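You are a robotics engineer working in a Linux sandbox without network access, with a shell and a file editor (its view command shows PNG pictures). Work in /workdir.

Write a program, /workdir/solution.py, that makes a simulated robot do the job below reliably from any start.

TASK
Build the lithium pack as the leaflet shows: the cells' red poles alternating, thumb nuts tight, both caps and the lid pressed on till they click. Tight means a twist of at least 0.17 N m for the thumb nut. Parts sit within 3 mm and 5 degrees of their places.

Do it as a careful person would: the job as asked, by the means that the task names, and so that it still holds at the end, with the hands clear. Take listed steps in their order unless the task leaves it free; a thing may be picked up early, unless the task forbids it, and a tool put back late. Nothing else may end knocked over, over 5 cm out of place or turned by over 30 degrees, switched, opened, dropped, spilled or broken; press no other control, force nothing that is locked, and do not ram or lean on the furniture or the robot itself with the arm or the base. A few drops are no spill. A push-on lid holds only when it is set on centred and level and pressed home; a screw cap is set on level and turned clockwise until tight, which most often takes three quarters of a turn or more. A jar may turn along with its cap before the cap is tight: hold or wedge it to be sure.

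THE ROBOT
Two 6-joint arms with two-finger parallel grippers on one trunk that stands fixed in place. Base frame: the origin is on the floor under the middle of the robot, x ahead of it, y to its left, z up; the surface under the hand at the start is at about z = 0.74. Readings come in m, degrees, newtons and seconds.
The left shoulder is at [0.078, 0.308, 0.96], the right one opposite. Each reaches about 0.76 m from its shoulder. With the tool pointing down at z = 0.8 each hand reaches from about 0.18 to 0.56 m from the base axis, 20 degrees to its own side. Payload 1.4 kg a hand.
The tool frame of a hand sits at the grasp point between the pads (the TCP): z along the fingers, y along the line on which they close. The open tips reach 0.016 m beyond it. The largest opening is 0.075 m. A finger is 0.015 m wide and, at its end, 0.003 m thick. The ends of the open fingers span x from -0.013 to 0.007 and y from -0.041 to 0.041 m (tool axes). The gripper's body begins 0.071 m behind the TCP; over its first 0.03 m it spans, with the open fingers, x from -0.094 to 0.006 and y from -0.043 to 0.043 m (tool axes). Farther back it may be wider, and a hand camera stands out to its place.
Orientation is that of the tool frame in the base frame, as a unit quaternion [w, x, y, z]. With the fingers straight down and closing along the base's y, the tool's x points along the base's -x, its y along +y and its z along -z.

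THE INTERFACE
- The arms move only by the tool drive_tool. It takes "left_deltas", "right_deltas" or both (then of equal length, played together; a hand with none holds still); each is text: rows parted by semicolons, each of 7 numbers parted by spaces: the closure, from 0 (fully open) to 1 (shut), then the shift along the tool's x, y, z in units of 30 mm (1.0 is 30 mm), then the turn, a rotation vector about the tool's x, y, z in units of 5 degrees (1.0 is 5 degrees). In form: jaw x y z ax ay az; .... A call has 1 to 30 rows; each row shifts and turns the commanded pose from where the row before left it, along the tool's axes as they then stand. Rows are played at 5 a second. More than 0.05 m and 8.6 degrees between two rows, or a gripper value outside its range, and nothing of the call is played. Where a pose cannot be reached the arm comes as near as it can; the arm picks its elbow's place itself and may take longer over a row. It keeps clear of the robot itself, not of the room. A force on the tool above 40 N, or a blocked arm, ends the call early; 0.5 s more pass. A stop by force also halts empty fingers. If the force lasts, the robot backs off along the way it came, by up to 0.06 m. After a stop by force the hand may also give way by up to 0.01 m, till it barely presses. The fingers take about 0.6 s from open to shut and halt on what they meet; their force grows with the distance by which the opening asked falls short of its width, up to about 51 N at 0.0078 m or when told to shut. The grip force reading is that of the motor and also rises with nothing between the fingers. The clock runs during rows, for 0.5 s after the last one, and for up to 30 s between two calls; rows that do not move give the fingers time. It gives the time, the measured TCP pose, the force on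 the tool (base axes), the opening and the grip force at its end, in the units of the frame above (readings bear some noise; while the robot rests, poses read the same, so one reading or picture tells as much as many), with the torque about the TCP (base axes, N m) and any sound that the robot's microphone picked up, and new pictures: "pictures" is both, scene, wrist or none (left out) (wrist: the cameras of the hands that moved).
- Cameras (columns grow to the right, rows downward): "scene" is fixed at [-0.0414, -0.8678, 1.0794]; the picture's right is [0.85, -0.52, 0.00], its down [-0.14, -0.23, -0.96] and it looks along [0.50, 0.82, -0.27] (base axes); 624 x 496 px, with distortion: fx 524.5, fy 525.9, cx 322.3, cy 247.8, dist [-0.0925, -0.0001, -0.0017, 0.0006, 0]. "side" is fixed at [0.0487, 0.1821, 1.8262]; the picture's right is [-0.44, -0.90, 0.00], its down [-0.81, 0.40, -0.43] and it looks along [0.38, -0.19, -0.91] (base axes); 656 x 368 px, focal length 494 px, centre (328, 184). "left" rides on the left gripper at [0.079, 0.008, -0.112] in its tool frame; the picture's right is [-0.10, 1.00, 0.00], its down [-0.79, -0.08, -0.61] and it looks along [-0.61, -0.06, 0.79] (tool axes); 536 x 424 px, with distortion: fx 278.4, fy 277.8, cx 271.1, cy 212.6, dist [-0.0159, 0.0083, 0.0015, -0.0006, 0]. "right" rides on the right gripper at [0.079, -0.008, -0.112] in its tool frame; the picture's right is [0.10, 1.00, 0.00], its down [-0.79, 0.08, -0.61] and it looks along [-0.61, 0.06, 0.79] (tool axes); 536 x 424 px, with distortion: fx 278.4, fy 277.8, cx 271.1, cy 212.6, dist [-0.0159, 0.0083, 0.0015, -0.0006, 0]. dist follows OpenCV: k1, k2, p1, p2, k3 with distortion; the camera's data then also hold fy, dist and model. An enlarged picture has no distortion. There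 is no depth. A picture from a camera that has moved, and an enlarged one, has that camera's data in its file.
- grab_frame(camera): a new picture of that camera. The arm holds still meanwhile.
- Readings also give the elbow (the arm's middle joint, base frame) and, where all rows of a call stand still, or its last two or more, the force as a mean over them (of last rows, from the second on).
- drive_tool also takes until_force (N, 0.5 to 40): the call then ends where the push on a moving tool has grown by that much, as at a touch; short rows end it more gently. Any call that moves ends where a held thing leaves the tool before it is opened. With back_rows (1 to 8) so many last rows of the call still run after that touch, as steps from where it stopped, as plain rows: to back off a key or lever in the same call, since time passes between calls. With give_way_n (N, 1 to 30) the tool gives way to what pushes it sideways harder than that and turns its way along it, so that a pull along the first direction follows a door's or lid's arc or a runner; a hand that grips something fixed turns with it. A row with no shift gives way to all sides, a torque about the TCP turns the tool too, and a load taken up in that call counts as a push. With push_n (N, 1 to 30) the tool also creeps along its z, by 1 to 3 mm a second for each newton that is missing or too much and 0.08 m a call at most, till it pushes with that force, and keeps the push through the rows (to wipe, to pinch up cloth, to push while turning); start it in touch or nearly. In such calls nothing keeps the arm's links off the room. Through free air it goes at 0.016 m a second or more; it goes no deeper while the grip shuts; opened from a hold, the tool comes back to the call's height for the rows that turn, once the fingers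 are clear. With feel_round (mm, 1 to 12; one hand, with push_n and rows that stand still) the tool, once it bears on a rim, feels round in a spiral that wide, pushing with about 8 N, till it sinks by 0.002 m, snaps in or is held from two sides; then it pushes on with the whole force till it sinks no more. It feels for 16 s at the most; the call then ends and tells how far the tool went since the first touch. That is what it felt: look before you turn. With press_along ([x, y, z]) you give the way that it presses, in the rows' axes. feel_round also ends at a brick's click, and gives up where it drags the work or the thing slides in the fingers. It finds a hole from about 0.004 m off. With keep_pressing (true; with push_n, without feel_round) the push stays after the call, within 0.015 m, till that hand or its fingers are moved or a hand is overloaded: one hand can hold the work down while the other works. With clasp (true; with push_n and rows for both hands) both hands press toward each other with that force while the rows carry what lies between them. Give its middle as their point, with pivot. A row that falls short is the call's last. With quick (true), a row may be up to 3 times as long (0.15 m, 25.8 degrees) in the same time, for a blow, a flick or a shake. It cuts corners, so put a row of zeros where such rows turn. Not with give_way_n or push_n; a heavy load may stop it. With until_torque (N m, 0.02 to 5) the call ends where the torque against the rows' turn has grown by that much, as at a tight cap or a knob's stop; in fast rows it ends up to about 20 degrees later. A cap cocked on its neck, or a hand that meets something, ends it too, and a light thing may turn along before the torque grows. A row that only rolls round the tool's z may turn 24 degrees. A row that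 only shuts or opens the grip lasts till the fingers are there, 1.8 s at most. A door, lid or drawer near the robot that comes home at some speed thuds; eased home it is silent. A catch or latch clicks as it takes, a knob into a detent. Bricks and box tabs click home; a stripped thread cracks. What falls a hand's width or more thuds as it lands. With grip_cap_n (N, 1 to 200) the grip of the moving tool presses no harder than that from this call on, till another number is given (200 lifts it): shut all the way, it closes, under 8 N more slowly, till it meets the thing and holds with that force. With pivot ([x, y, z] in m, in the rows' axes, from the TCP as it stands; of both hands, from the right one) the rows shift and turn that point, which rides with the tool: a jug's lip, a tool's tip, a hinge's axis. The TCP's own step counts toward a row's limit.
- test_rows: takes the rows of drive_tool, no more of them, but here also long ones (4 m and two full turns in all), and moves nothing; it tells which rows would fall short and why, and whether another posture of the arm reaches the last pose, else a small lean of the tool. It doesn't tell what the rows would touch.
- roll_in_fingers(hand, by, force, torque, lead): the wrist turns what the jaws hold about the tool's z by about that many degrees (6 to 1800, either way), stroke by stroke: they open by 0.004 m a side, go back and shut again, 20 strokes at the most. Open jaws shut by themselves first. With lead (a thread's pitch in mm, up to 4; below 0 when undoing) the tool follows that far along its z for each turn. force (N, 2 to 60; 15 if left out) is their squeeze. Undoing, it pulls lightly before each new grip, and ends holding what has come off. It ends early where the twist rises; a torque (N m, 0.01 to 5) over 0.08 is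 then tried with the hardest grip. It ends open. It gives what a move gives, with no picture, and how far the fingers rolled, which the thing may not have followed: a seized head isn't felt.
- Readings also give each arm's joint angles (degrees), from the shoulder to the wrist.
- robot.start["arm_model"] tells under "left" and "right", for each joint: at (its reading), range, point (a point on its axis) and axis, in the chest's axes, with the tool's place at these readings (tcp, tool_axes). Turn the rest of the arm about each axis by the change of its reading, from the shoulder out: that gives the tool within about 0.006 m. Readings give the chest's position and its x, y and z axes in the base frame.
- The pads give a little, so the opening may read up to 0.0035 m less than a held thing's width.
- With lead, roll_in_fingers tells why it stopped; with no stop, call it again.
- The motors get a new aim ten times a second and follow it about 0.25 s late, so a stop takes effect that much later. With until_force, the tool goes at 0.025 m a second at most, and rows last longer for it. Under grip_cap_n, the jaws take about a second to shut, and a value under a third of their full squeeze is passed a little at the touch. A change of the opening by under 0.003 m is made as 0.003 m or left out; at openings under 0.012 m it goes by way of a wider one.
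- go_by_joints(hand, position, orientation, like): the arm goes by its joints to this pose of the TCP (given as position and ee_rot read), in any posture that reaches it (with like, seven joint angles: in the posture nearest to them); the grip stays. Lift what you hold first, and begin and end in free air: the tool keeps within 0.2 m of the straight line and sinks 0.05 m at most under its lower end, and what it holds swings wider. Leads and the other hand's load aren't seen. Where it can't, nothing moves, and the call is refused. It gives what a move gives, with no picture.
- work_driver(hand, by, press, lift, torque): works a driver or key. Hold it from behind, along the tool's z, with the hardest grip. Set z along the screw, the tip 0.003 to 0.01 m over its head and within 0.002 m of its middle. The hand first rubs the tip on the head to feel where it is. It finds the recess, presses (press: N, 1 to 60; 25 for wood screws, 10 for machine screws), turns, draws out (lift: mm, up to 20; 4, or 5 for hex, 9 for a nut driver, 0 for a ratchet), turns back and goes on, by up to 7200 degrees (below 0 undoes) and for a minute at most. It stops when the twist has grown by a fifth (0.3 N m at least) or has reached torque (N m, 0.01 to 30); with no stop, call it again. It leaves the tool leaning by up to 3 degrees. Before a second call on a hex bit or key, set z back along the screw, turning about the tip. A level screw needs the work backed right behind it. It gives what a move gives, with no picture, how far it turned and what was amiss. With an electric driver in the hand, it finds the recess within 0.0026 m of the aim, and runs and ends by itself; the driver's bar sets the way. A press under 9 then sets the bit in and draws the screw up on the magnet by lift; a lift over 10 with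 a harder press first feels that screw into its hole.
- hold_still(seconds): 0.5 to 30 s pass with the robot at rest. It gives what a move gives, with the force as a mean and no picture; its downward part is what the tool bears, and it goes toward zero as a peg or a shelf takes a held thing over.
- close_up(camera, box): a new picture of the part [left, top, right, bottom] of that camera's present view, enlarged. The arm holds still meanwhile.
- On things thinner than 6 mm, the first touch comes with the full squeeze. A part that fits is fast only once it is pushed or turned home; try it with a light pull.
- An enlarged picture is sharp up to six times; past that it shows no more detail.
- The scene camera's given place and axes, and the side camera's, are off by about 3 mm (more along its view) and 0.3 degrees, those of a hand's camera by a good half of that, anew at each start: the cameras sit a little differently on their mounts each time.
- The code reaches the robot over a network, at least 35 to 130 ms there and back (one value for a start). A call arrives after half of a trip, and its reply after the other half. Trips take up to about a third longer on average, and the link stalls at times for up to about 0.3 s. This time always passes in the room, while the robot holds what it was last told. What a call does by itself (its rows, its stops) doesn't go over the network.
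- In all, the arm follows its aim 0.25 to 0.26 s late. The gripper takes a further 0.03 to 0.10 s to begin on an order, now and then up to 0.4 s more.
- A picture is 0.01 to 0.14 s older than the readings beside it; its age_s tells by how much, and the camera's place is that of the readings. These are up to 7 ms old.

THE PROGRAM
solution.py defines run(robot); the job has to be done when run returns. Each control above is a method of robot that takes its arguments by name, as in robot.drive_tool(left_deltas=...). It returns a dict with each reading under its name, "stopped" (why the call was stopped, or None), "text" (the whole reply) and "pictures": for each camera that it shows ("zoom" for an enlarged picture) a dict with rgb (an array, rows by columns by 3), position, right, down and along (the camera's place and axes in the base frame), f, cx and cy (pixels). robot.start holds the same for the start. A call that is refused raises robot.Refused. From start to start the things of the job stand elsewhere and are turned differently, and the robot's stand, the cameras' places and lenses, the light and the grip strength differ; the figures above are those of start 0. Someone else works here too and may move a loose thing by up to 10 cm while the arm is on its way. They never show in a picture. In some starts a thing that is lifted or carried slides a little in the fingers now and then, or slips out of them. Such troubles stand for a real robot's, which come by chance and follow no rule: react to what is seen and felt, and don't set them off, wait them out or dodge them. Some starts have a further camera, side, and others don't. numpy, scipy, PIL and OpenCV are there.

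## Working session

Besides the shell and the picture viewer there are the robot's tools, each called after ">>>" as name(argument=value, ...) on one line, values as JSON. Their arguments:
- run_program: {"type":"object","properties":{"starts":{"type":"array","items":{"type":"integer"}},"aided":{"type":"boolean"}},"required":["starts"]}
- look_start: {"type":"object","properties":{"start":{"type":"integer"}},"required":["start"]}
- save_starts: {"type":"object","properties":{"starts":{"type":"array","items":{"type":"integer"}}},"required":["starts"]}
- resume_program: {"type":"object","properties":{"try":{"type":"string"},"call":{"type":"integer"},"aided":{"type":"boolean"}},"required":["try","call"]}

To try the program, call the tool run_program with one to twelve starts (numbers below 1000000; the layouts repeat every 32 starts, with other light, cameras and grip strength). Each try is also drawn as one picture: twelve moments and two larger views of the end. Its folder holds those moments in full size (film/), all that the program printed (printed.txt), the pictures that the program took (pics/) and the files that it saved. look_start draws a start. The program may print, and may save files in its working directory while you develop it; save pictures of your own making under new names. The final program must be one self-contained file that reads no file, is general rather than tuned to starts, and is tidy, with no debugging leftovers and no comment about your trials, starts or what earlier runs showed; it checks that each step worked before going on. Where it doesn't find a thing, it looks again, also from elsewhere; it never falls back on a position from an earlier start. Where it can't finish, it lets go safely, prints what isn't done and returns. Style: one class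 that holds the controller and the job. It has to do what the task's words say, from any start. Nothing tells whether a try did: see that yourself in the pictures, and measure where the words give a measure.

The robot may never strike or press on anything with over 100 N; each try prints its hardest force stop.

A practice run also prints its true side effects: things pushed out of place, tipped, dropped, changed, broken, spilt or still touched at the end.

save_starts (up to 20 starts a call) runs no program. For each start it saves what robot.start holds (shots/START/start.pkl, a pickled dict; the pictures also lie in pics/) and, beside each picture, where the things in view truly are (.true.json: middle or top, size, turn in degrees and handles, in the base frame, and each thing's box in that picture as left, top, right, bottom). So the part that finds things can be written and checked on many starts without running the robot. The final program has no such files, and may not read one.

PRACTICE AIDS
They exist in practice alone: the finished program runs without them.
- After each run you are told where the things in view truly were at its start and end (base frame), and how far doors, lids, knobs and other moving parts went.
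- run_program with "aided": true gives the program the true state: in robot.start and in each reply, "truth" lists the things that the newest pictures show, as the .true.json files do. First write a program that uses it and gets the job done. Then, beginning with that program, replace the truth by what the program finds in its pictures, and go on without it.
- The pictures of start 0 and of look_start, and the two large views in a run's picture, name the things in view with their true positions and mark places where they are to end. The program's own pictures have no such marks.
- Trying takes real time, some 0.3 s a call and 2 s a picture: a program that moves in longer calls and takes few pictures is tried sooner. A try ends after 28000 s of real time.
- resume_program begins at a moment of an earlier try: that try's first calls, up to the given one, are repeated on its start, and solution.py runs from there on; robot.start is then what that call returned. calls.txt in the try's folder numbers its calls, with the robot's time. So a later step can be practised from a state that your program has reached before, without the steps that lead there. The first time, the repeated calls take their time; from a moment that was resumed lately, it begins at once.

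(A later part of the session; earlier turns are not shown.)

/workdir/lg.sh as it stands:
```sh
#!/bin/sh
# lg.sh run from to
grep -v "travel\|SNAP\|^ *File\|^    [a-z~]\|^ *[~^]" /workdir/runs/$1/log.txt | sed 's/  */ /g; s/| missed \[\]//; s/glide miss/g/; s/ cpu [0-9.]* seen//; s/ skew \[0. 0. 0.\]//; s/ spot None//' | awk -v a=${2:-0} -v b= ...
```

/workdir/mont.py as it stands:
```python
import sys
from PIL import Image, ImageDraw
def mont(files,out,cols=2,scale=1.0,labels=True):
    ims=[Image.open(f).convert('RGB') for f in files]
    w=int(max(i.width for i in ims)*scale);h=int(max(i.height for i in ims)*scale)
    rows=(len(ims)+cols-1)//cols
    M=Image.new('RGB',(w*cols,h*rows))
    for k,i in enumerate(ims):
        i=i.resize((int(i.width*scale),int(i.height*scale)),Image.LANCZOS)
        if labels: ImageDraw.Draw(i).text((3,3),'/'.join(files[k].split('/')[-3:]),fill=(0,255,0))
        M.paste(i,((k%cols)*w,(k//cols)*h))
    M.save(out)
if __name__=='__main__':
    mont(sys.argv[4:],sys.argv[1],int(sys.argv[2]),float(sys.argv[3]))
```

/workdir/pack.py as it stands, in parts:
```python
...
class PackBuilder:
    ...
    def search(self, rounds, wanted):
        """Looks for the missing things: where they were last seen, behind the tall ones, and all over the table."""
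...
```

>>> run_program(starts=[0,1,2,3,4,5,6,7])

```text
start 0: the program ran to its end; ended at 1537 s after 1001 calls; force stops 0; side effects: none; picture: runs/024_start0/film.png
truly, at the start (base frame, m): cell case middle [0.519, -0.096, 0.774], turned -17.0 degrees; lithium cell middle [0.314, 0.438, 0.798], turned 137.0 degrees; lithium cell middle [0.318, 0.1, 0.798], turned 85.0 degrees; lithium cell middle [0.332, 0.303, 0.798], turned 111.0 degrees; lithium cell middle [0.652, 0.307, 0.798], turned -144.0 degrees; air spacer middle [0.462, 0.273, 0.779], turned -89.0 degrees; air spacer middle [0.464, 0.218, 0.779], turned -89.0 degrees; air spacer middle [0.465, 0.163, 0.779], turned -89.0 degrees; bus bar middle [0.314, -0.076, 0.747], turned -120.0 degrees; bus bar middle [0.366, -0.344, 0.747], turned -146.0 degrees; bus bar middle [0.457, -0.28, 0.747], turned 169.0 degrees; thumb nut middle [0.483, 0.092, 0.752], turned 167.0 degrees; thumb nut middle [0.467, -0.342, 0.752], turned 57.0 degrees; thumb nut middle [0.293, -0.362, 0.752], turned 134.0 degrees; thumb nut middle [0.375, 0.0, 0.752], turned 110.0 degrees; thumb nut middle [0.288, -0.212, 0.752], turned -7.0 degrees
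truly, at the end (base frame, m): cell case middle [0.375, -0.12, 0.774], turned -9.0 degrees; lithium cell middle [0.35, -0.116, 0.803], turned 171.0 degrees; lithium cell middle [0.399, -0.124, 0.803], turned -9.0 degrees; lithium cell middle [0.302, -0.108, 0.803], turned -9.0 degrees; lithium cell middle [0.449, -0.132, 0.803], turned 171.0 degrees; air spacer middle [0.326, -0.112, 0.776], turned 171.0 degrees; air spacer middle [0.374, -0.121, 0.776], turned 171.0 degrees; air spacer middle [0.424, -0.128, 0.776], turned -9.0 degrees; bus bar middle [0.428, -0.104, 0.857], turned 171.0 degrees; bus bar middle [0.33, -0.087, 0.857], turned -9.0 degrees; bus bar middle [0.371, -0.143, 0.857], turned -9.0 degrees; thumb nut middle [0.404, -0.1, 0.864], turned 178.0 degrees; thumb nut middle [0.396, -0.149, 0.864], turned 147.0 degrees; thumb nut middle [0.354, -0.092, 0.864], turned 102.0 degrees; thumb nut middle [0.305, -0.084, 0.864], turned 78.0 degrees; thumb nut middle [0.346, -0.141, 0.864], turned 53.0 degrees

start 1: the program ran to its end; ended at 2344 s after 1503 calls; force stops 1, the hardest at 40 N; side effects: none; picture: runs/024_start1/film.png
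truly, at the start (base frame, m): cell case middle [0.284, 0.125, 0.774], turned 180.0 degrees; lithium cell middle [0.244, -0.002, 0.798], turned -102.0 degrees; lithium cell middle [0.223, 0.246, 0.798], turned 171.0 degrees; lithium cell middle [0.285, 0.439, 0.798], turned 52.0 degrees; lithium cell middle [0.461, 0.119, 0.798], turned -127.0 degrees; air spacer middle [0.491, 0.404, 0.779], turned -111.0 degrees; air spacer middle [0.471, 0.352, 0.779], turned -111.0 degrees; air spacer middle [0.452, 0.301, 0.779], turned -111.0 degrees; bus bar middle [0.286, -0.232, 0.747], turned 93.0 degrees; bus bar middle [0.214, -0.129, 0.747], turned 112.0 degrees; bus bar middle [0.225, -0.386, 0.747], turned 169.0 degrees; thumb nut middle [0.527, -0.006, 0.752], turned -96.0 degrees; thumb nut middle [0.52, -0.209, 0.752], turned 101.0 degrees; thumb nut middle [0.281, -0.308, 0.752], turned 80.0 degrees; thumb nut middle [0.386, 0.026, 0.752], turned -173.0 degrees; thumb nut middle [0.455, -0.104, 0.752], turned 110.0 degrees
truly, at the end (base frame, m): cell case middle [0.284, 0.125, 0.774], turned 179.0 degrees; lithium cell middle [0.258, 0.125, 0.803], turned 179.0 degrees; lithium cell middle [0.358, 0.124, 0.803], turned -180.0 degrees; lithium cell middle [0.308, 0.125, 0.803], turned -1.0 degrees; lithium cell middle [0.208, 0.125, 0.803], turned -1.0 degrees; air spacer middle [0.233, 0.125, 0.776], turned 179.0 degrees; air spacer middle [0.284, 0.125, 0.776], turned 179.0 degrees; air spacer middle [0.333, 0.124, 0.776], turned 179.0 degrees; bus bar middle [0.234, 0.1, 0.857], turned 0.0 degrees; bus bar middle [0.283, 0.149, 0.857], turned 180.0 degrees; bus bar middle [0.332, 0.099, 0.857], turned 180.0 degrees; thumb nut middle [0.309, 0.15, 0.864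], turned -17.0 degrees; thumb nut middle [0.259, 0.15, 0.864], turned -174.0 degrees; thumb nut middle [0.308, 0.1, 0.864], turned -30.0 degrees; thumb nut middle [0.34, -0.009, 0.751], turned 128.0 degrees; thumb nut middle [0.358, 0.099, 0.864], turned -19.0 degrees
Stopped, as a part is missing or out of reach. Not done: nut at (75, 25), red cap at (-75, -25), black cap at (75, -25), lid at (0, 0)

start 2: the program ran to its end; ended at 1227 s after 838 calls; force stops 0; side effects: none; picture: runs/024_start2/film.png
truly, at the start (base frame, m): cell case middle [0.459, 0.048, 0.774], turned -89.0 degrees; lithium cell middle [0.325, 0.456, 0.798], turned -109.0 degrees; lithium cell middle [0.405, 0.311, 0.798], turned -118.0 degrees; lithium cell middle [0.32, 0.29, 0.798], turned -168.0 degrees; lithium cell middle [0.303, 0.156, 0.798], turned -16.0 degrees; air spacer middle [0.542, 0.364, 0.779], turned -100.0 degrees; air spacer middle [0.532, 0.31, 0.779], turned -100.0 degrees; air spacer middle [0.523, 0.256, 0.779], turned -100.0 degrees; bus bar middle [0.405, -0.21, 0.747], turned 25.0 degrees; bus bar middle [0.307, -0.228, 0.747], turned 3.0 degrees; bus bar middle [0.297, -0.401, 0.747], turned 33.0 degrees; thumb nut middle [0.607, 0.076, 0.752], turned 154.0 degrees; thumb nut middle [0.417, -0.276, 0.752], turned -150.0 degrees; thumb nut middle [0.557, 0.13, 0.752], turned -137.0 degrees; thumb nut middle [0.441, -0.117, 0.752], turned -164.0 degrees; thumb nut middle [0.373, -0.098, 0.752], turned 178.0 degrees
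truly, at the end (base frame, m): cell case middle [0.385, 0.048, 0.774], turned -103.0 degrees; lithium cell middle [0.368, -0.025, 0.803], turned 78.0 degrees; lithium cell middle [0.379, 0.024, 0.803], turned -103.0 degrees; lithium cell middle [0.402, 0.121, 0.803], turned -103.0 degrees; lithium cell middle [0.391, 0.072, 0.803], turned 77.0 degrees; air spacer middle [0.374, -0.001, 0.776], turned -103.0 degrees; air spacer middle [0.385, 0.048, 0.776], turned -103.0 degrees; air spacer middle [0.396, 0.097, 0.776], turned -103.0 degrees; bus bar middle [0.36, 0.054, 0.857], turned 76.0 degrees; bus bar middle [0.397, -0.005, 0.857], turned -102.0 degrees; bus bar middle [0.42, 0.09, 0.857], turned 78.0 degrees; thumb nut middle [0.607, 0.076, 0.752], turned 154.0 degrees; thumb nut middle [0.355, 0.03, 0.864], turned -73.0 degrees; thumb nut middle [0.415, 0.067, 0.864], turned 21.0 degrees; thumb nut middle [0.366, 0.079, 0.864], turned 9.0 degrees; thumb nut middle [0.426, 0.116, 0.864], turned -143.0 degrees
Stopped, as the nut is not where it should be. Not done: nut at (25, 25), nut at (75, 25), red cap at (-75, -25), black cap at (75, -25), lid at (0, 0)

start 3: the program ran to its end; ended at 951 s after 649 calls; force stops 0; side effects: none; picture: runs/024_start3/film.png
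truly, at the start (base frame, m): cell case middle [0.521, 0.017, 0.774], turned -100.0 degrees; lithium cell middle [0.541, 0.179, 0.798], turned -66.0 degrees; lithium cell middle [0.36, 0.255, 0.798], turned 103.0 degrees; lithium cell middle [0.543, 0.476, 0.798], turned -39.0 degrees; lithium cell middle [0.372, 0.405, 0.798], turned -161.0 degrees; air spacer middle [0.529, 0.381, 0.779], turned -85.0 degrees; air spacer middle [0.533, 0.326, 0.779], turned -85.0 degrees; air spacer middle [0.538, 0.271, 0.779], turned -85.0 degrees; bus bar middle [0.343, -0.092, 0.747], turned -27.0 degrees; bus bar middle [0.419, -0.515, 0.747], turned -129.0 degrees; bus bar middle [0.293, -0.396, 0.747], turned -170.0 degrees; thumb nut middle [0.419, 0.167, 0.752], turned 12.0 degrees; thumb nut middle [0.487, -0.164, 0.752], turned -9.0 degrees; thumb nut middle [0.439, -0.19, 0.752], turned 100.0 degrees; thumb nut middle [0.291, -0.267, 0.752], turned -121.0 degrees; thumb nut middle [0.639, -0.216, 0.752], turned 49.0 degrees
truly, at the end (base frame, m): cell case middle [0.344, 0.002, 0.774], turned -101.0 degrees; lithium cell middle [0.34, -0.021, 0.803], turned -101.0 degrees; lithium cell middle [0.349, 0.026, 0.803], turned 79.0 degrees; lithium cell middle [0.484, 0.436, 0.807], turned 8.0 degrees; lithium cell middle [0.359, 0.075, 0.803], turned -101.0 degrees; air spacer middle [0.354, 0.051, 0.776], turned -101.0 degrees; air spacer middle [0.344, 0.003, 0.776], turned -101.0 degrees; air spacer middle [0.335, -0.047, 0.776], turned -101.0 degrees; bus bar middle [0.309, -0.151, 0.747], turned -7.0 degrees; bus bar middle [0.419, -0.515, 0.747], turned -129.0 degrees; bus bar middle [0.293, -0.396, 0.747], turned -170.0 degrees; thumb nut middle [0.419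, 0.167, 0.752], turned 12.0 degrees; thumb nut middle [0.487, -0.164, 0.752], turned -9.0 degrees; thumb nut middle [0.439, -0.19, 0.752], turned 100.0 degrees; thumb nut middle [0.291, -0.267, 0.752], turned -121.0 degrees; thumb nut middle [0.639, -0.216, 0.752], turned 49.0 degrees
Stopped, as a part is missing or out of reach. Not done: cell at (75, 0), bar at (-50, 25), bar at (0, -25), bar at (50, 25), nut at (-75, 25), nut at (-25, 25), nut at (-25, -25), nut at (25, -25), nut at (25, 25), nut at (75, 25), red cap at (-75, -25), black cap at (75, -25), lid at (0, 0)

start 4: the program ran to its end; ended at 1584 s after 1263 calls; force stops 0; side effects: none; picture: runs/024_start4/film.png
truly, at the start (base frame, m): cell case middle [0.34, 0.124, 0.774], turned 70.0 degrees; lithium cell middle [0.457, 0.495, 0.798], turned -79.0 degrees; lithium cell middle [0.308, 0.318, 0.798], turned 81.0 degrees; lithium cell middle [0.206, 0.313, 0.798], turned 17.0 degrees; lithium cell middle [0.233, 0.504, 0.798], turned -110.0 degrees; air spacer middle [0.508, 0.409, 0.779], turned -91.0 degrees; air spacer middle [0.507, 0.354, 0.779], turned -91.0 degrees; air spacer middle [0.506, 0.299, 0.779], turned -91.0 degrees; bus bar middle [0.342, -0.136, 0.747], turned 106.0 degrees; bus bar middle [0.274, -0.342, 0.747], turned 121.0 degrees; bus bar middle [0.206, -0.175, 0.747], turned 94.0 degrees; thumb nut middle [0.236, -0.11, 0.752], turned 97.0 degrees; thumb nut middle [0.291, -0.202, 0.752], turned 111.0 degrees; thumb nut middle [0.362, -0.039, 0.752], turned -112.0 degrees; thumb nut middle [0.269, -0.043, 0.752], turned -66.0 degrees; thumb nut middle [0.183, -0.047, 0.752], turned -47.0 degrees
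truly, at the end (base frame, m): cell case middle [0.34, 0.124, 0.774], turned 70.0 degrees; lithium cell middle [0.331, 0.1, 0.803], turned -110.0 degrees; lithium cell middle [0.315, 0.054, 0.803], turned 71.0 degrees; lithium cell middle [0.348, 0.148, 0.803], turned 71.0 degrees; lithium cell middle [0.366, 0.194, 0.803], turned -110.0 degrees; air spacer middle [0.356, 0.172, 0.776], turned -110.0 degrees; air spacer middle [0.34, 0.124, 0.776], turned -110.0 degrees; air spacer middle [0.323, 0.077, 0.776], turned -110.0 degrees; bus bar middle [0.342, -0.134, 0.75], turned 76.0 degrees; bus bar middle [0.3, 0.086, 0.857], turned 70.0 degrees; bus bar middle [0.364, 0.115, 0.857], turned 71.0 degrees; thumb nut middle [0.236, -0.11, 0.752], turned 97.0 degrees; thumb nut middle [0.291, -0.202, 0.752], turned 111.0 degrees; thumb nut middle [0.362, -0.039, 0.752], turned -112.0 degrees; thumb nut middle [0.269, -0.043, 0.752], turned -66.0 degrees; thumb nut middle [0.482, 0.015, 0.752], turned 172.0 degrees
Stopped, as a part is missing or out of reach. Not done: bar at (50, 25), nut at (-75, 25), nut at (-25, 25), nut at (-25, -25), nut at (25, -25), nut at (25, 25), nut at (75, 25), red cap at (-75, -25), black cap at (75, -25), lid at (0, 0)

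start 5: the program ran to its end; ended at 1607 s after 1029 calls; force stops 0; side effects: none; picture: runs/024_start5/film.png
truly, at the start (base frame, m): cell case middle [0.55, -0.065, 0.774], turned 81.0 degrees; lithium cell middle [0.368, 0.01, 0.798], turned -133.0 degrees; lithium cell middle [0.376, 0.119, 0.798], turned 175.0 degrees; lithium cell middle [0.553, 0.365, 0.798], turned 60.0 degrees; lithium cell middle [0.483, 0.255, 0.798], turned 30.0 degrees; air spacer middle [0.698, 0.24, 0.779], turned -106.0 degrees; air spacer middle [0.684, 0.187, 0.779], turned -106.0 degrees; air spacer middle [0.669, 0.134, 0.779], turned -106.0 degrees; bus bar middle [0.357, -0.219, 0.747], turned -133.0 degrees; bus bar middle [0.352, -0.107, 0.747], turned 140.0 degrees; bus bar middle [0.362, -0.519, 0.747], turned 42.0 degrees; thumb nut middle [0.485, -0.379, 0.752], turned 116.0 degrees; thumb nut middle [0.438, -0.068, 0.752], turned -70.0 degrees; thumb nut middle [0.407, -0.311, 0.752], turned 123.0 degrees; thumb nut middle [0.622, -0.207, 0.752], turned 54.0 degrees; thumb nut middle [0.338, -0.341, 0.752], turned -139.0 degrees
truly, at the end (base frame, m): cell case middle [0.372, -0.051, 0.774], turned 88.0 degrees; lithium cell middle [0.373, -0.027, 0.803], turned 88.0 degrees; lithium cell middle [0.37, -0.126, 0.803], turned 88.0 degrees; lithium cell middle [0.375, 0.023, 0.803], turned -92.0 degrees; lithium cell middle [0.371, -0.077, 0.803], turned -92.0 degrees; air spacer middle [0.372, -0.052, 0.776], turned -92.0 degrees; air spacer middle [0.374, -0.002, 0.776], turned 88.0 degrees; air spacer middle [0.37, -0.101, 0.776], turned 88.0 degrees; bus bar middle [0.349, -0.002, 0.857], turned -92.0 degrees; bus bar middle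 [0.397, -0.053, 0.857], turned -93.0 degrees; bus bar middle [0.345, -0.1, 0.857], turned 89.0 degrees; thumb nut middle [0.348, -0.025, 0.864], turned -179.0 degrees; thumb nut middle [0.398, -0.027, 0.864], turned -52.0 degrees; thumb nut middle [0.346, -0.075, 0.864], turned -176.0 degrees; thumb nut middle [0.35, 0.025, 0.864], turned -51.0 degrees; thumb nut middle [0.344, -0.125, 0.864], turned -82.0 degrees

start 6: the program ran to its end; ended at 1847 s after 1132 calls; force stops 0; side effects: none; picture: runs/024_start6/film.png
truly, at the start (base frame, m): cell case middle [0.389, 0.156, 0.774], turned 178.0 degrees; lithium cell middle [0.529, 0.55, 0.798], turned -70.0 degrees; lithium cell middle [0.359, 0.263, 0.798], turned -75.0 degrees; lithium cell middle [0.424, 0.556, 0.798], turned -70.0 degrees; lithium cell middle [0.379, 0.394, 0.798], turned 105.0 degrees; air spacer middle [0.598, 0.387, 0.779], turned -111.0 degrees; air spacer middle [0.579, 0.336, 0.779], turned -111.0 degrees; air spacer middle [0.56, 0.284, 0.779], turned -111.0 degrees; bus bar middle [0.651, -0.027, 0.747], turned -100.0 degrees; bus bar middle [0.438, 0.013, 0.747], turned -112.0 degrees; bus bar middle [0.338, -0.321, 0.747], turned 93.0 degrees; thumb nut middle [0.542, 0.077, 0.752], turned 153.0 degrees; thumb nut middle [0.572, -0.297, 0.752], turned 121.0 degrees; thumb nut middle [0.533, -0.005, 0.752], turned -163.0 degrees; thumb nut middle [0.329, -0.004, 0.752], turned -15.0 degrees; thumb nut middle [0.353, -0.244, 0.752], turned -6.0 degrees
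truly, at the end (base frame, m): cell case middle [0.389, 0.156, 0.774], turned 178.0 degrees; lithium cell middle [0.314, 0.158, 0.803], turned -2.0 degrees; lithium cell middle [0.364, 0.157, 0.803], turned 178.0 degrees; lithium cell middle [0.414, 0.156, 0.803], turned -2.0 degrees; lithium cell middle [0.464, 0.154, 0.803], turned 178.0 degrees; air spacer middle [0.339, 0.158, 0.776], turned 178.0 degrees; air spacer middle [0.388, 0.157, 0.776], turned 178.0 degrees; air spacer middle [0.439, 0.155, 0.776], turned 178.0 degrees; bus bar middle [0.337, 0.133, 0.857], turned 179.0 degrees; bus bar middle [0.438, 0.13, 0.857], turned 179.0 degrees; bus bar middle [0.39, 0.181, 0.857], turned -1.0 degrees; thumb nut middle [0.414, 0.18, 0.864], turned -107.0 degrees; thumb nut middle [0.37, 0.025, 0.751], turned 15.0 degrees; thumb nut middle [0.364, 0.182, 0.864], turned 20.0 degrees; thumb nut middle [0.413, 0.13, 0.864], turned -52.0 degrees; thumb nut middle [0.363, 0.132, 0.864], turned 42.0 degrees
Stopped, as the nut is not where it should be. Not done: nut at (75, 25), red cap at (-75, -25), black cap at (75, -25), lid at (0, 0)

start 7: the program ran to its end; ended at 1549 s after 983 calls; force stops 0; side effects: none; picture: runs/024_start7/film.png
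truly, at the start (base frame, m): cell case middle [0.513, -0.045, 0.774], turned -8.0 degrees; lithium cell middle [0.327, 0.13, 0.798], turned 41.0 degrees; lithium cell middle [0.463, 0.106, 0.798], turned -127.0 degrees; lithium cell middle [0.382, 0.237, 0.798], turned -113.0 degrees; lithium cell middle [0.408, 0.492, 0.798], turned -135.0 degrees; air spacer middle [0.517, 0.317, 0.779], turned -79.0 degrees; air spacer middle [0.527, 0.263, 0.779], turned -79.0 degrees; air spacer middle [0.537, 0.209, 0.779], turned -79.0 degrees; bus bar middle [0.314, -0.213, 0.747], turned 89.0 degrees; bus bar middle [0.596, -0.191, 0.747], turned -104.0 degrees; bus bar middle [0.302, -0.317, 0.747], turned -103.0 degrees; thumb nut middle [0.393, -0.375, 0.752], turned -161.0 degrees; thumb nut middle [0.304, 0.012, 0.752], turned 11.0 degrees; thumb nut middle [0.377, -0.087, 0.752], turned -97.0 degrees; thumb nut middle [0.361, -0.304, 0.752], turned 121.0 degrees; thumb nut middle [0.373, -0.449, 0.752], turned -79.0 degrees
truly, at the end (base frame, m): cell case middle [0.362, -0.041, 0.774], turned 53.0 degrees; lithium cell middle [0.317, -0.101, 0.803], turned 53.0 degrees; lithium cell middle [0.408, 0.02, 0.803], turned -127.0 degrees; lithium cell middle [0.348, -0.06, 0.803], turned -127.0 degrees; lithium cell middle [0.377, -0.021, 0.803], turned 53.0 degrees; air spacer middle [0.332, -0.081, 0.776], turned -127.0 degrees; air spacer middle [0.362, -0.041, 0.776], turned -127.0 degrees; air spacer middle [0.392, -0.001, 0.776], turned -127.0 degrees; bus bar middle [0.312, -0.065, 0.857], turned 53.0 degrees; bus bar middle [0.371, 0.014, 0.857], turned -127.0 degrees; bus bar middle [0.383, -0.056, 0.857], turned 53.0 degrees; thumb nut middle [0.397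, -0.035, 0.864], turned 10.0 degrees; thumb nut middle [0.387, 0.034, 0.864], turned -122.0 degrees; thumb nut middle [0.327, -0.046, 0.864], turned 144.0 degrees; thumb nut middle [0.297, -0.086, 0.864], turned 121.0 degrees; thumb nut middle [0.357, -0.006, 0.864], turned -35.0 degrees
```

```bash
cd /workdir && cat > ev.py <<'EOF'
"""events of runs: troubles, stops, rim landings, slides"""
import sys,re,numpy as np
for run in sys.argv[1:]:
    print('==',run); last=None; ctx=''; prev=None; rep=0; out=[]
    for l in open(f'/workdir/runs/{run}/log.txt'):
        w=l.split()
        if len(w)<3: continue
        t=re.sub(r'\s+',' ',l.strip())
        if w[2] in('take','insert','set_down','fasten'):
            m=re.search(r'(left|right) (.*?)( tilt (\d+).*)?$',t); ctx=f'{w[2]} {m[1][0]} {m[2]} t{m[4]}'
            if w[2]=='take': last=None
        e=None
        if w[2]=='TROUBLE': e=' '.join(w[3:])
        elif w[2]=='!' and 'torque grew' not in l and 'snap' not in l: e=t.split('} ',1)[1][:110]
        elif w[2]=='LANDED' and 'RIM' in l: e=' '.join(w[3:])
        elif w[2]=='INSPECT' and w[-1]=='False': e=' '.join(w[2:])
        elif w[2]=='look' and 'in hand' in l:
            v=np.array(l.split('in hand')[1].strip(' []\n').split(),float)
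            d=v-(0 if last is None else last); last=v
            if abs(d[:3]).max()>2.2 or abs(d[3:]).max()>3.5: e='slide %s'%v.tolist()
        elif 'Error' in l and w[0].endswith('Error:'): e=t
        if e:
            if (e,ctx)==prev: out[-1]+=' +'
            else: out.append(f'{w[0]} [{ctx}] {e}')
            prev=(e,ctx)
    print('\n'.join(out))
EOF
python3 ev.py 024_start{0,1,2,3,4,5,6,7}
```

```text
== 024_start0
315 [take l cell 5 t40] slide [2.6, 2.5, -2.1, -4.1, 0.7, -3.9]
822 [take r nut 18 t40] things have moved round the nut
826 [take r nut 18 t40] the nut is not where it should be
840 [take r nut 18 t20] slide [-2.0, 0.0, -3.4, -0.0, -0.4, 0.0]
865 [insert r nut 18 t0] nut [2.1 0.3 7.4] tilt 1.0 RIM
== 024_start1
148 [take l cell 3 t0] stopped in row 6 (left hand): the held thing left the tool []
148 [take l cell 3 t0] stopped in row 6 (left hand): the held thing left the tool; the commanded pose is now the measured one
375 [take l nut 13 t0] the nut is not where it should be
533 [insert r nut 14 t0] nut [-1.3 -2. 7.5] tilt 0.8 RIM
811 [take r nut 17 t0] None ['right hand out of reach, approached as far as the arm can: row 14 (row 14: joint 4 at its end (1 is at 
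813 [take r nut 17 t0] stopped in row 1 (right hand): the force on the tool passed its limit at 40 N (the readings are from after the
813 [take r nut 17 t0] stopped in row 1 (right hand): the force on the tool passed its limit at 40 N (the readings are from after the stop); the commanded pose is now the measured one
== 024_start2
113 [take l spacer 9 t10] slide [2.0, 0.1, 6.4, -0.2, -1.1, -0.4]
715 [insert r nut 17 t0] nut [-1.6 0.1 6.5] tilt 0.9 RIM
729 [insert r nut 17 t0] nut [0.2 0.3 6.3] tilt 0.5 RIM
745 [insert r nut 17 t0] nut [-0.3 -0. 6. ] tilt 0.8 RIM
766 [insert r nut 17 t0] nut [-0.2 1.2 5.8] tilt 0.8 RIM
775 [insert r nut 17 t0] nut [-2. 0.1 5.9] tilt 0.4 RIM
799 [fasten r nut at (25, 25) tNone] the nut is not where it should be
799 [fasten r nut at (25, 25) tNone] INSPECT nut at (25, 25) [0.7 0.7 0. ] False False
805 [take l nut 17 t0] the nut is not where it should be
805 [take l nut 17 t0] INSPECT nut at (25, 25) [6.6 0.7 0. ] False False
809 [take l nut 17 t0] the nut is not where it should be + + + + + + +
== 024_start3
245 [set_down l cell 4 t20] the cell is not where it should be
== 024_start4
69 [take l spacer 8 t10] slide [7.6, 0.1, -4.5, -0.6, 1.2, 2.7]
71 [insert l spacer 8 t10] slide [3.3, 1.4, -7.4, 1.0, -2.3, -0.1]
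100 [fasten l spacer at (0, 0) tNone] None ["left hand out of reach, approached as far as the arm can: row 1 (row 1: the arm can't take that pose fr
102 [fasten l spacer at (0, 0) tNone] INSPECT spacer at (0, 0) [3.2 9.6 0.2] True False +
160 [fasten l spacer at (0, 0) tNone] INSPECT spacer at (0, 0) [6.1 5.7 0.3] False False
178 [insert l spacer 8 t0] slide [-6.6, -0.1, 6.9, -0.8, -0.8, -0.3]
203 [insert l spacer 8 t0] spacer [-1.4 -5.2 61.7] tilt 0.8 RIM
404 [insert r bar 10 t0] stopped in row 4 (right hand): the held thing left the tool []
404 [insert r bar 10 t0] stopped in row 4 (right hand): the held thing left the tool; the commanded pose is now the measured one
483 [take l bar 11 t10] None ["left hand out of reach, approached as far as the arm can: row 2 (row 2: the arm would meet the robot's 
484 [take l bar 11 t10] None ["left hand out of reach, approached as far as the arm can: row 1 (row 1: the arm would meet the robot's  + +
510 [take l bar 11 t10] slide [0.2, 0.0, 8.0, 0.0, -0.1, 0.0]
537 [insert l bar 11 t10] bar [ -3.2 -12.9 22.3] tilt 2.0 RIM
563 [insert l bar 11 t10] bar [ -3.1 -12.5 23.7] tilt 2.2 RIM
589 [insert l bar 11 t10] bar [ -3.1 -14.9 23.5] tilt 2.2 RIM
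615 [insert l bar 11 t10] bar [ -2.1 -12.8 23.6] tilt 2.0 RIM
641 [insert l bar 11 t10] bar [ -2.3 -14.3 20.9] tilt 1.9 RIM
667 [insert l bar 11 t10] bar [ -2.1 -13.1 19.4] tilt 1.6 RIM
693 [insert l bar 11 t10] bar [ -2.6 -14. 24.3] tilt 2.4 RIM
719 [insert l bar 11 t10] bar [ -3. -13.7 19.9] tilt 1.8 RIM
745 [insert l bar 11 t10] bar [ 0. -14.6 23.3] tilt 2.3 RIM
771 [insert l bar 11 t10] bar [ -4.5 -11.6 18.4] tilt 1.6 RIM
774 [insert l bar 11 t10] the bar does not go in
776 [set_down l bar 11 t10] None ['left hand out of reach, approached as far as the arm can: row 16 (row 16: joint 4 at its end (1 is at t
777 [set_down l bar 11 t10] the spot on the table is taken
779 [set_down l bar 11 t10] None ['left hand out of reach, approached as far as the arm can: row 1 (row 1: joint 4 at its end (1 is at the
781 [set_down l bar 11 t10] None ['left hand out of reach, approached as far as the arm can: row 2 (row 2: joint 4 at its end (1 is at the
787 [set_down l bar 11 t10] None ['heard: thud']
788 [set_down l bar 11 t10] None ['left hand out of reach, approached as far as the arm can: row 2 (row 2: joint 4 at its end (1 is at the
== 024_start5
827 [take r nut 18 t30] slide [2.4, -0.1, 0.4, 0.2, 0.1, -0.1]
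== 024_start6
93 [take l spacer 9 t20] slide [-1.6, 0.1, -2.3, -0.4, -0.0, 0.1]
124 [insert l cell 3 t0] slide [-0.6, 0.1, 5.9, 0.1, -1.7, -0.0]
243 [insert l bar 10 t10] slide [2.0, 0.1, 8.8, -0.3, -3.7, 0.2]
276 [insert r bar 11 t30] the bar is not where it should be
279 [set_down r bar 11 t30] slide [0.9, -0.5, 5.9, -0.5, 5.7, 0.0]
509 [insert l nut 17 t0] nut [-2.2 0.8 7.3] tilt 0.9 RIM
580 [take r nut 16 t20] slide [-0.6, -0.0, -2.4, 0.1, 0.4, -0.0]
625 [take l nut 16 t0] slide [-1.9, -0.2, 5.4, 0.5, 0.0, -0.0]
633 [insert l nut 16 t0] nut [-1.8 1. 7. ] tilt 0.3 RIM
641 [insert l nut 16 t0] nut [-1.1 0.8 7. ] tilt 0.4 RIM
740 [insert l nut 15 t0] nut [-1.8 0.3 7.5] tilt 0.8 RIM
752 [insert l nut 15 t0] nut [-2.1 1. 7.7] tilt 0.9 RIM
845 [insert l nut 18 t0] stopped in row 12 (left hand): the held thing left the tool ['heard: thud']
845 [insert l nut 18 t0] stopped in row 12 (left hand): the held thing left the tool; the commanded pose is now the measured one
853 [take l nut 18 t0] the nut is not where it should be +
== 024_start7
394 [insert r bar 12 t20] bar [ 1.2 -0.1 9.9] tilt 0.7 RIM
441 [take r nut 14 t0] slide [3.1, -0.0, 3.9, -0.1, 1.1, -0.0]
658 [insert r nut 17 t0] nut [ 1.8 -1.1 8. ] tilt 0.7 RIM
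```

```bash
cd /workdir && ./lg.sh 024_start1 140 152; echo ...; ./lg.sh 024_start1 368 382; echo ...; ./lg.sh 024_start1 800 826 260
```

```text
 140 184.0 g [1.5 0.1 0.8] [ 0.4 -0.2 -0.1] F [ 0.1 -0.7 0.7] z 123.1
 141 184.8 g [ 0.5 0.9 -0.8] [-0. 0.5 -0.1] F [-4.9 6.5 0.5] z 121.5
 142 184.8 look left redcap19 nut14 bar11 bar10 spacer9 spacer8 spacer7 lid6 cell4 cell3 cell2 case0  
 143 186.5 g [ 0.6 -1.1 -1.1] [ 0.1 0.4 -0.1] F [-0.4 0.5 1.2] z 88.1
 143 186.5 line_up left cell 3 0.0012
 144 187.3 g [-0. 1.9 -3.3] [-0.5 0.4 0. ] F [-3. 3.7 0.4] z 85.9
 145 188.1 g [-0.6 0.7 -1.8] [-0.3 0.2 0.1] F [ 1. -1.5 -0.4] z 87.4
 146 188.1 look left bar11 bar10 spacer9 spacer8 spacer7 lid6 cell4 cell3 cell2 case0  
 147 190.0 jaws 0.0 -> 35.8 50.2
 147 190.0 lift left 0.039
 148 192.4 ! drive_tool {} stopped in row 6 (left hand): the held thing left the tool []
 148 192.4 TROUBLE stopped in row 6 (left hand): the held thing left the tool; the commanded pose is now the measured one
 148 192.4 recover
 148 192.4 empty left
 149 193.4 search 1 
 149 193.4 look_at 
 150 194.6 jaws 75.0 -> 74.8 0.1
 152 199.4 look left nut14 bar12 bar11 bar10 spacer9 spacer8 cell3  
 152 199.4 fill cell at (25, 0)
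 152 199.4 take [left cell 3 tilt 0 cost 0.0]
...
 368 462.3 jaws 30.5 -> 31.0 0.1
 368 462.3 withdraw right bar 11
 369 463.5 g [-0.3 0.4 -0.3] [ 0.3 0.2 -0.2] F [-1.8 -5. -2.2] z 150.8
 370 463.5 look right redcap19 nut17 nut15 nut13 bar12 bar11 bar10 cell5 cell4 cell3 cell2 rack1 case0  
 370 463.5 INSPECT bar at (50, 25) [ 1.1 -0.6 0.1] True True
 370 463.5 fill nut at (-75, 25)
 370 463.5 take [left nut 13 tilt 0 cost 0.0]
 372 471.4 jaws 31.5 -> 31.0 0.1
 374 477.7 look left redcap19 nut17 nut15 bar12 spacer7 cell2 | missed ['nut 13'] 
 375 477.7 look left redcap19 nut17 nut15 bar12 spacer7 cell2 | missed ['nut 13'] 
 375 477.7 TROUBLE the nut is not where it should be
 375 477.7 recover
 375 477.7 search 1 
 375 477.7 look_at 
 376 479.7 jaws 75.0 -> 74.6 0.0
 378 484.9 look left blackcap20 redcap19 nut17 nut16 nut15 bar12 bar11 bar10 cell5 cell4 cell3 cell2 case0 | missed ['nut 13'] 
 378 484.9 look_at 
 380 492.9 jaws 75.0 -> 74.8 0.1
 382 495.6 look right blackcap20 nut17 nut16 nut15 | missed ['nut 13'] 
 382 495.6 look_at 
...
 800 1055.9 g [ 0.3 0.8 -4.3] [-0.1 0.1 0. ] F [ 2.5 4.3 -1.4] z 140.3
 801 1055.9 look right redcap19 nut16 nut14 bar12 bar11 bar10 spacer9 spacer8 cell5 cell4 cell3 cell2 case0 | missed ['nut 13'] 
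 802 1057.3 g [4.5 7.4 1.4] [-1. -1.9 -0. ] F [-4.3 -5.6 -3.4] z 146.0
 803 1058.2 g [-0.1 -0.5 -1.8] [ 0. 0.2 -0.1] F [ -8. -11.3 -5.1] z 142.8
 804 1058.2 look right redcap19 nut16 nut14 bar12 bar11 bar10 spacer9 spacer8 cell5 cell4 cell3 cell2 case0 | missed ['nut 13'] 
 805 1059.7 jaws 0.0 -> 20.4 50.2
 806 1060.8 ! drive_tool {'until_torque': 0.22} stopped in row 2 (right hand): the torque grew by the amount asked []
 806 1060.8 swing -2 Mz -0.07 nut [-24.5 25.2 112. ]
 807 1061.8 jaws 31.5 -> 31.6 0.1
 807 1061.8 withdraw right nut 14
 808 1063.4 g [ 12.2 18.3 -23.7] [-1.7 -3.5 -0.7] F [-6.7 -8.7 -2.1] z 140.2
 809 1063.4 look right redcap19 nut16 nut15 nut14 bar12 bar11 bar10 spacer9 cell5 cell3 cell2 case0 | missed ['nut 13'] 
 809 1063.4 INSPECT nut at (-25, 25) [0.4 0.5 1.4] True True
 809 1063.4 fill nut at (-25, -25)
 809 1063.4 take [right nut 17 tilt 0 cost 6.5 spot [0.378, -0.102]]
 810 1067.2 jaws 31.5 -> 31.6 0.3
 811 1071.0 ! drive_tool {} None ['right hand out of reach, approached as far as the arm can: row 14 (row 14: joint 4 at its end (1 is at the shoulder); short by 0.022 m and 1.0 degrees)']
 812 1071.0 look right | missed ['rack 1', 'nut 13', 'nut 16'] 
 812 1071.0 line_up right nut 17 0.0015
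 813 1072.0 ! drive_tool {} stopped in row 1 (right hand): the force on the tool passed its limit at 40 N (the readings are from after the stop) []
 813 1072.0 TROUBLE stopped in row 1 (right hand): the force on the tool passed its limit at 40 N (the readings are from after the stop); the commanded pose is now the measured one
 813 1072.0 recover
 813 1072.0 search 1 
 813 1072.0 look_at 
 814 1073.1 jaws 75.0 -> 75.0 0.1
 816 1076.1 look right redcap19 nut14 | missed ['rack 1', 'nut 13', 'nut 15', 'nut 16'] 
 816 1076.1 look_at 
 817 1077.9 jaws 75.0 -> 75.0 0.1
 819 1083.7 look right blackcap20 nut18 nut17 lid6 | missed ['rack 1', 'nut 13', 'nut 15', 'nut 16'] 
 819 1083.7 look_at 
 820 1084.7 jaws 75.0 -> 75.0 0.0
 822 1087.7 look right blackcap20 nut17 lid6 | missed ['rack 1', 'nut 13', 'nut 15', 'nut 16'] 
 822 1087.7 look_at 
 823 1088.8 jaws 75.0 -> 75.0 0.1
 825 1092.3 look right blackcap20 redcap19 nut17 lid6 | missed ['rack 1', 'nut 13', 'nut 15', 'nut 16'] 
 825 1092.3 look_at 
 826 1093.4 jaws 75.0 -> 75.0 0.1
```

View /workdir/runs/024_start1/film.png

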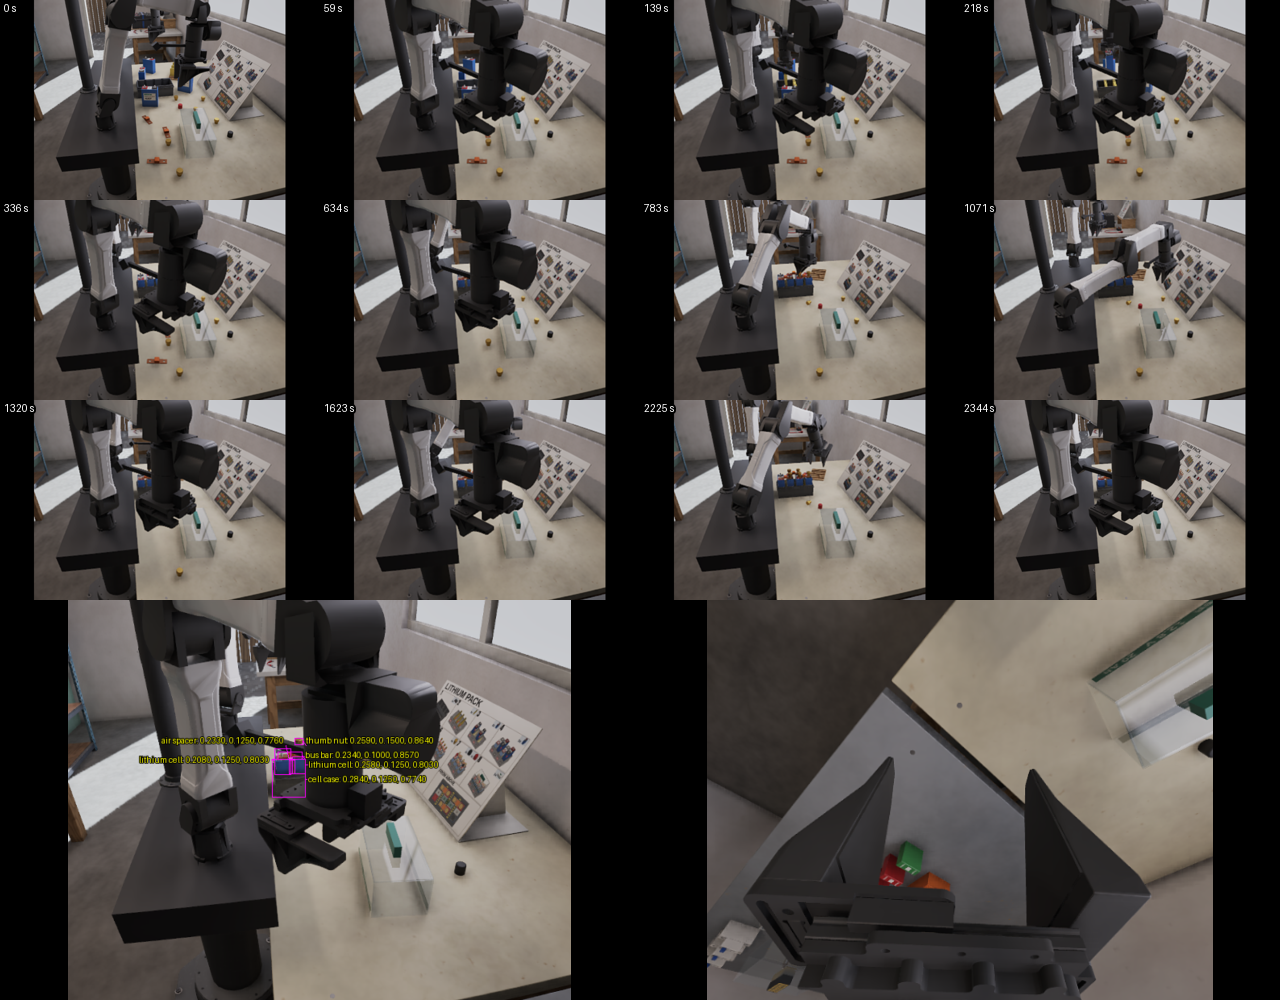

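```bash
cd /workdir && ./lg.sh 024_start1 735 808 150 | grep -v "look \|jaws"; python3 mont.py tmp/m.png 2 0.8 runs/024_start1/ov/0370.jpg runs/024_start1/ov/0374.jpg runs/024_start1/ov/0378.jpg runs/024_start6/ov/0853.jpg
```

```text
 735 990.5 g [ 4.1 4.9 -4.4] [-0.6 -1.1 -0.1] F [-5.6 -9.6 -2.8] z 140.9
 736 991.3 g [ 6.3 9.5 -2.6] [-1.1 -2.2 -0.1] F [-2.2 -2.7 -1.3] z 142.7
 737 992.1 g [ 3.5 5.9 -2.3] [-0.6 -1.4 -0. ] F [-5.9 -9.3 -2.9] z 143.0
 738 992.9 g [ 4.1 7. -0.9] [-0.7 -1.7 -0.1] F [ 0. -1.3 -1.1] z 144.4
 739 993.7 g [-1.7 -2.1 -2.6] [0.2 0.4 0.1] F [7.5 9.8 0.5] z 142.8
 741 995.0 g [1.3 3.3 1. ] [-0.4 -1. 0. ] F [-3.7 -6.8 -2.3] z 146.1
 742 995.8 g [ 2.5 5.1 -4. ] [-0.4 -1. 0. ] F [4.8 8.5 1.1] z 141.1
 743 996.7 g [ 6.8 11.7 -1.4] [-1.2 -2.7 -0.2] F [6.1 8. 0. ] z 143.7
 744 997.5 g [-2.3 -2.7 -3.2] [ 0.4 0.7 -0.1] F [5.1 6.9 1. ] z 141.9
 745 998.3 g [0.4 1.7 1.1] [-0.3 -0.7 -0.2] F [-2.9 -3.1 -1.4] z 146.2
 748 1003.5 swing -89 Mz 0.04 nut [-24.5 25.1 112.4]
 750 1007.9 swing 89 Mz -0.03 nut [-24.5 25.1 112.4]
 750 1007.9 line_up right nut 14 0.0015
 751 1008.9 g [ 2.3 3.9 -1.4] [-0.5 -0.8 -0.2] F [ -6. -10. -2.9] z 143.6
 752 1009.7 g [ 2.5 5. -0.1] [-0.7 -1.1 -0.2] F [-2.4 -4.2 -1.5] z 145.0
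 753 1010.6 g [ 2.6 5. -0.1] [-0.7 -1.1 -0.2] F [-2.6 -3. -2.6] z 145.0
 754 1011.4 g [ 2.8 5. -2.7] [-0.3 -1.1 0.3] F [ 2.4 1.8 -1.4] z 142.3
 755 1012.3 g [ 1.8 3.6 -0.5] [-0.4 -1. 0. ] F [ -7.6 -11.3 -3.4] z 144.6
 757 1013.7 g [ 2.7 5.4 -0.1] [-0.5 -1.3 0.1] F [-2.2 -3.8 -2.1] z 144.8
 758 1014.5 g [ 1.1 2.1 -2.5] [-0.1 -0.5 -0.1] F [3.5 6.4 0. ] z 142.4
 759 1015.3 g [ 0.9 3.1 -1.5] [-0.4 -0.7 -0.2] F [5.4 7.8 0.9] z 143.4
 760 1016.1 g [3.8 5.9 2.3] [-0.9 -1.8 -0.3] F [-1.5 -3.4 -1.6] z 147.2
 761 1017.0 g [ 4. 5.2 -1.4] [-0.5 -1.3 0.1] F [4.8 7.5 0.2] z 143.5
 763 1018.4 g [ 2.1 2.5 -3.9] [-0.3 -0.5 0.1] F [ 3.5 4.9 -0.7] z 140.9
 764 1019.3 g [ 7.5 10.2 1.3] [-1.1 -2.7 -0. ] F [ 4.4 7.3 -0.9] z 146.2
 765 1020.1 g [ 1.4 0.8 -2.2] [-0. -0.2 0.1] F [1.9 2. 0.1] z 142.7
 766 1020.9 g [2.8 3.3 0.7] [-0.4 -1.1 0.1] F [-1.3 -2.6 -1.8] z 145.6
 767 1021.7 g [4. 6.3 1.1] [-0.7 -1.7 0.1] F [-1.6 -4.3 -1.1] z 146.0
 769 1023.2 g [ 2.8 4.3 -2. ] [-0.6 -0.9 -0.1] F [ 2.3 4.9 -1.5] z 142.8
 770 1024.0 g [ 2.2 3.5 -2.7] [-0.5 -0.7 -0.1] F [ 3.9 7.1 -0.2] z 142.2
 771 1024.8 g [5.2 8.2 0.3] [-1. -2. -0.2] F [5.7 7.2 0.1] z 145.1
 772 1025.6 g [ 1.2 1.2 -1. ] [-0.2 -0.5 -0.1] F [-2.8 -3.4 -1.2] z 143.8
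 773 1026.4 g [ 2.8 4.5 -1.4] [-0.6 -1.1 -0.1] F [ 2.5 4.1 -0.9] z 143.5
 776 1031.7 swing -90 Mz 0.06 nut [-24.5 25.2 112.3]
 778 1036.3 swing 89 Mz -0.04 nut [-24.5 25.2 112.3]
 778 1036.3 line_up right nut 14 0.0015
 781 1040.1 ! drive_tool {'until_torque': 0.22} stopped in row 5 (right hand): the torque grew by the amount asked []
 781 1040.1 swing -19 Mz -0.02 nut [-24.5 25.2 112. ]
 783 1042.5 swing 19 Mz -0.04 nut [-24.5 25.2 112. ]
 783 1042.5 line_up right nut 14 0.0015
 784 1043.3 g [ 2.8 4.5 -2.8] [-0.4 -0.9 0. ] F [4.7 9.3 0.4] z 141.8
 785 1044.1 g [-2.3 -3.2 -0.4] [0.2 0.5 0. ] F [ -7.1 -11.5 -3.1] z 144.2
 786 1044.9 g [2.5 5.3 2.1] [-0.7 -1.2 -0. ] F [-4.1 -7.8 -2.8] z 146.7
 787 1045.8 g [3.2 8. 0.2] [-0.8 -1.6 -0.2] F [-6. -9.4 -4.4] z 144.8
 788 1046.5 g [ 0.4 3.2 -2.2] [-0.3 -0.5 -0.2] F [-2. -4.5 -3.1] z 142.4
 790 1048.0 g [ 0.9 3.3 -1.9] [-0.3 -0.7 0. ] F [ 1.2 1.6 -1.5] z 142.7
 791 1048.9 g [2.3 3.3 1.6] [-0.5 -1. 0. ] F [ 1.9 3.5 -1.3] z 146.2
 792 1049.7 g [3.1 4. 2.3] [-0.7 -1.3 -0.1] F [-6.9 -9.5 -3.5] z 146.9
 793 1050.5 g [-1.8 -3.7 -4. ] [ 0.3 1. -0. ] F [ 2.8 4.5 -0.5] z 140.6
 794 1051.3 g [4.4 4.6 0.9] [-0.5 -1.5 0. ] F [ 2.2 2.4 -1. ] z 145.4
 796 1052.8 g [5.4 7.4 0.4] [-0.7 -2. -0. ] F [ 5.3 7.5 -0.3] z 145.0
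 797 1053.5 g [ 1.6 1.2 -2.1] [ 0.1 -0.3 -0. ] F [ 0.3 1.9 -0.2] z 142.5
 798 1054.3 g [-1.4 -1.6 1.7] [-0. 0.2 -0. ] F [ 2.1 4.4 -0.2] z 146.3
 799 1055.1 g [4.3 7.4 2.4] [-1. -1.9 -0. ] F [-4.5 -5. -2.6] z 147.0
 800 1055.9 g [ 0.3 0.8 -4.3] [-0.1 0.1 0. ] F [ 2.5 4.3 -1.4] z 140.3
 802 1057.3 g [4.5 7.4 1.4] [-1. -1.9 -0. ] F [-4.3 -5.6 -3.4] z 146.0
 803 1058.2 g [-0.1 -0.5 -1.8] [ 0. 0.2 -0.1] F [ -8. -11.3 -5.1] z 142.8
 806 1060.8 ! drive_tool {'until_torque': 0.22} stopped in row 2 (right hand): the torque grew by the amount asked []
 806 1060.8 swing -2 Mz -0.07 nut [-24.5 25.2 112. ]
 807 1061.8 withdraw right nut 14
 808 1063.4 g [ 12.2 18.3 -23.7] [-1.7 -3.5 -0.7] F [-6.7 -8.7 -2.1] z 140.2
```

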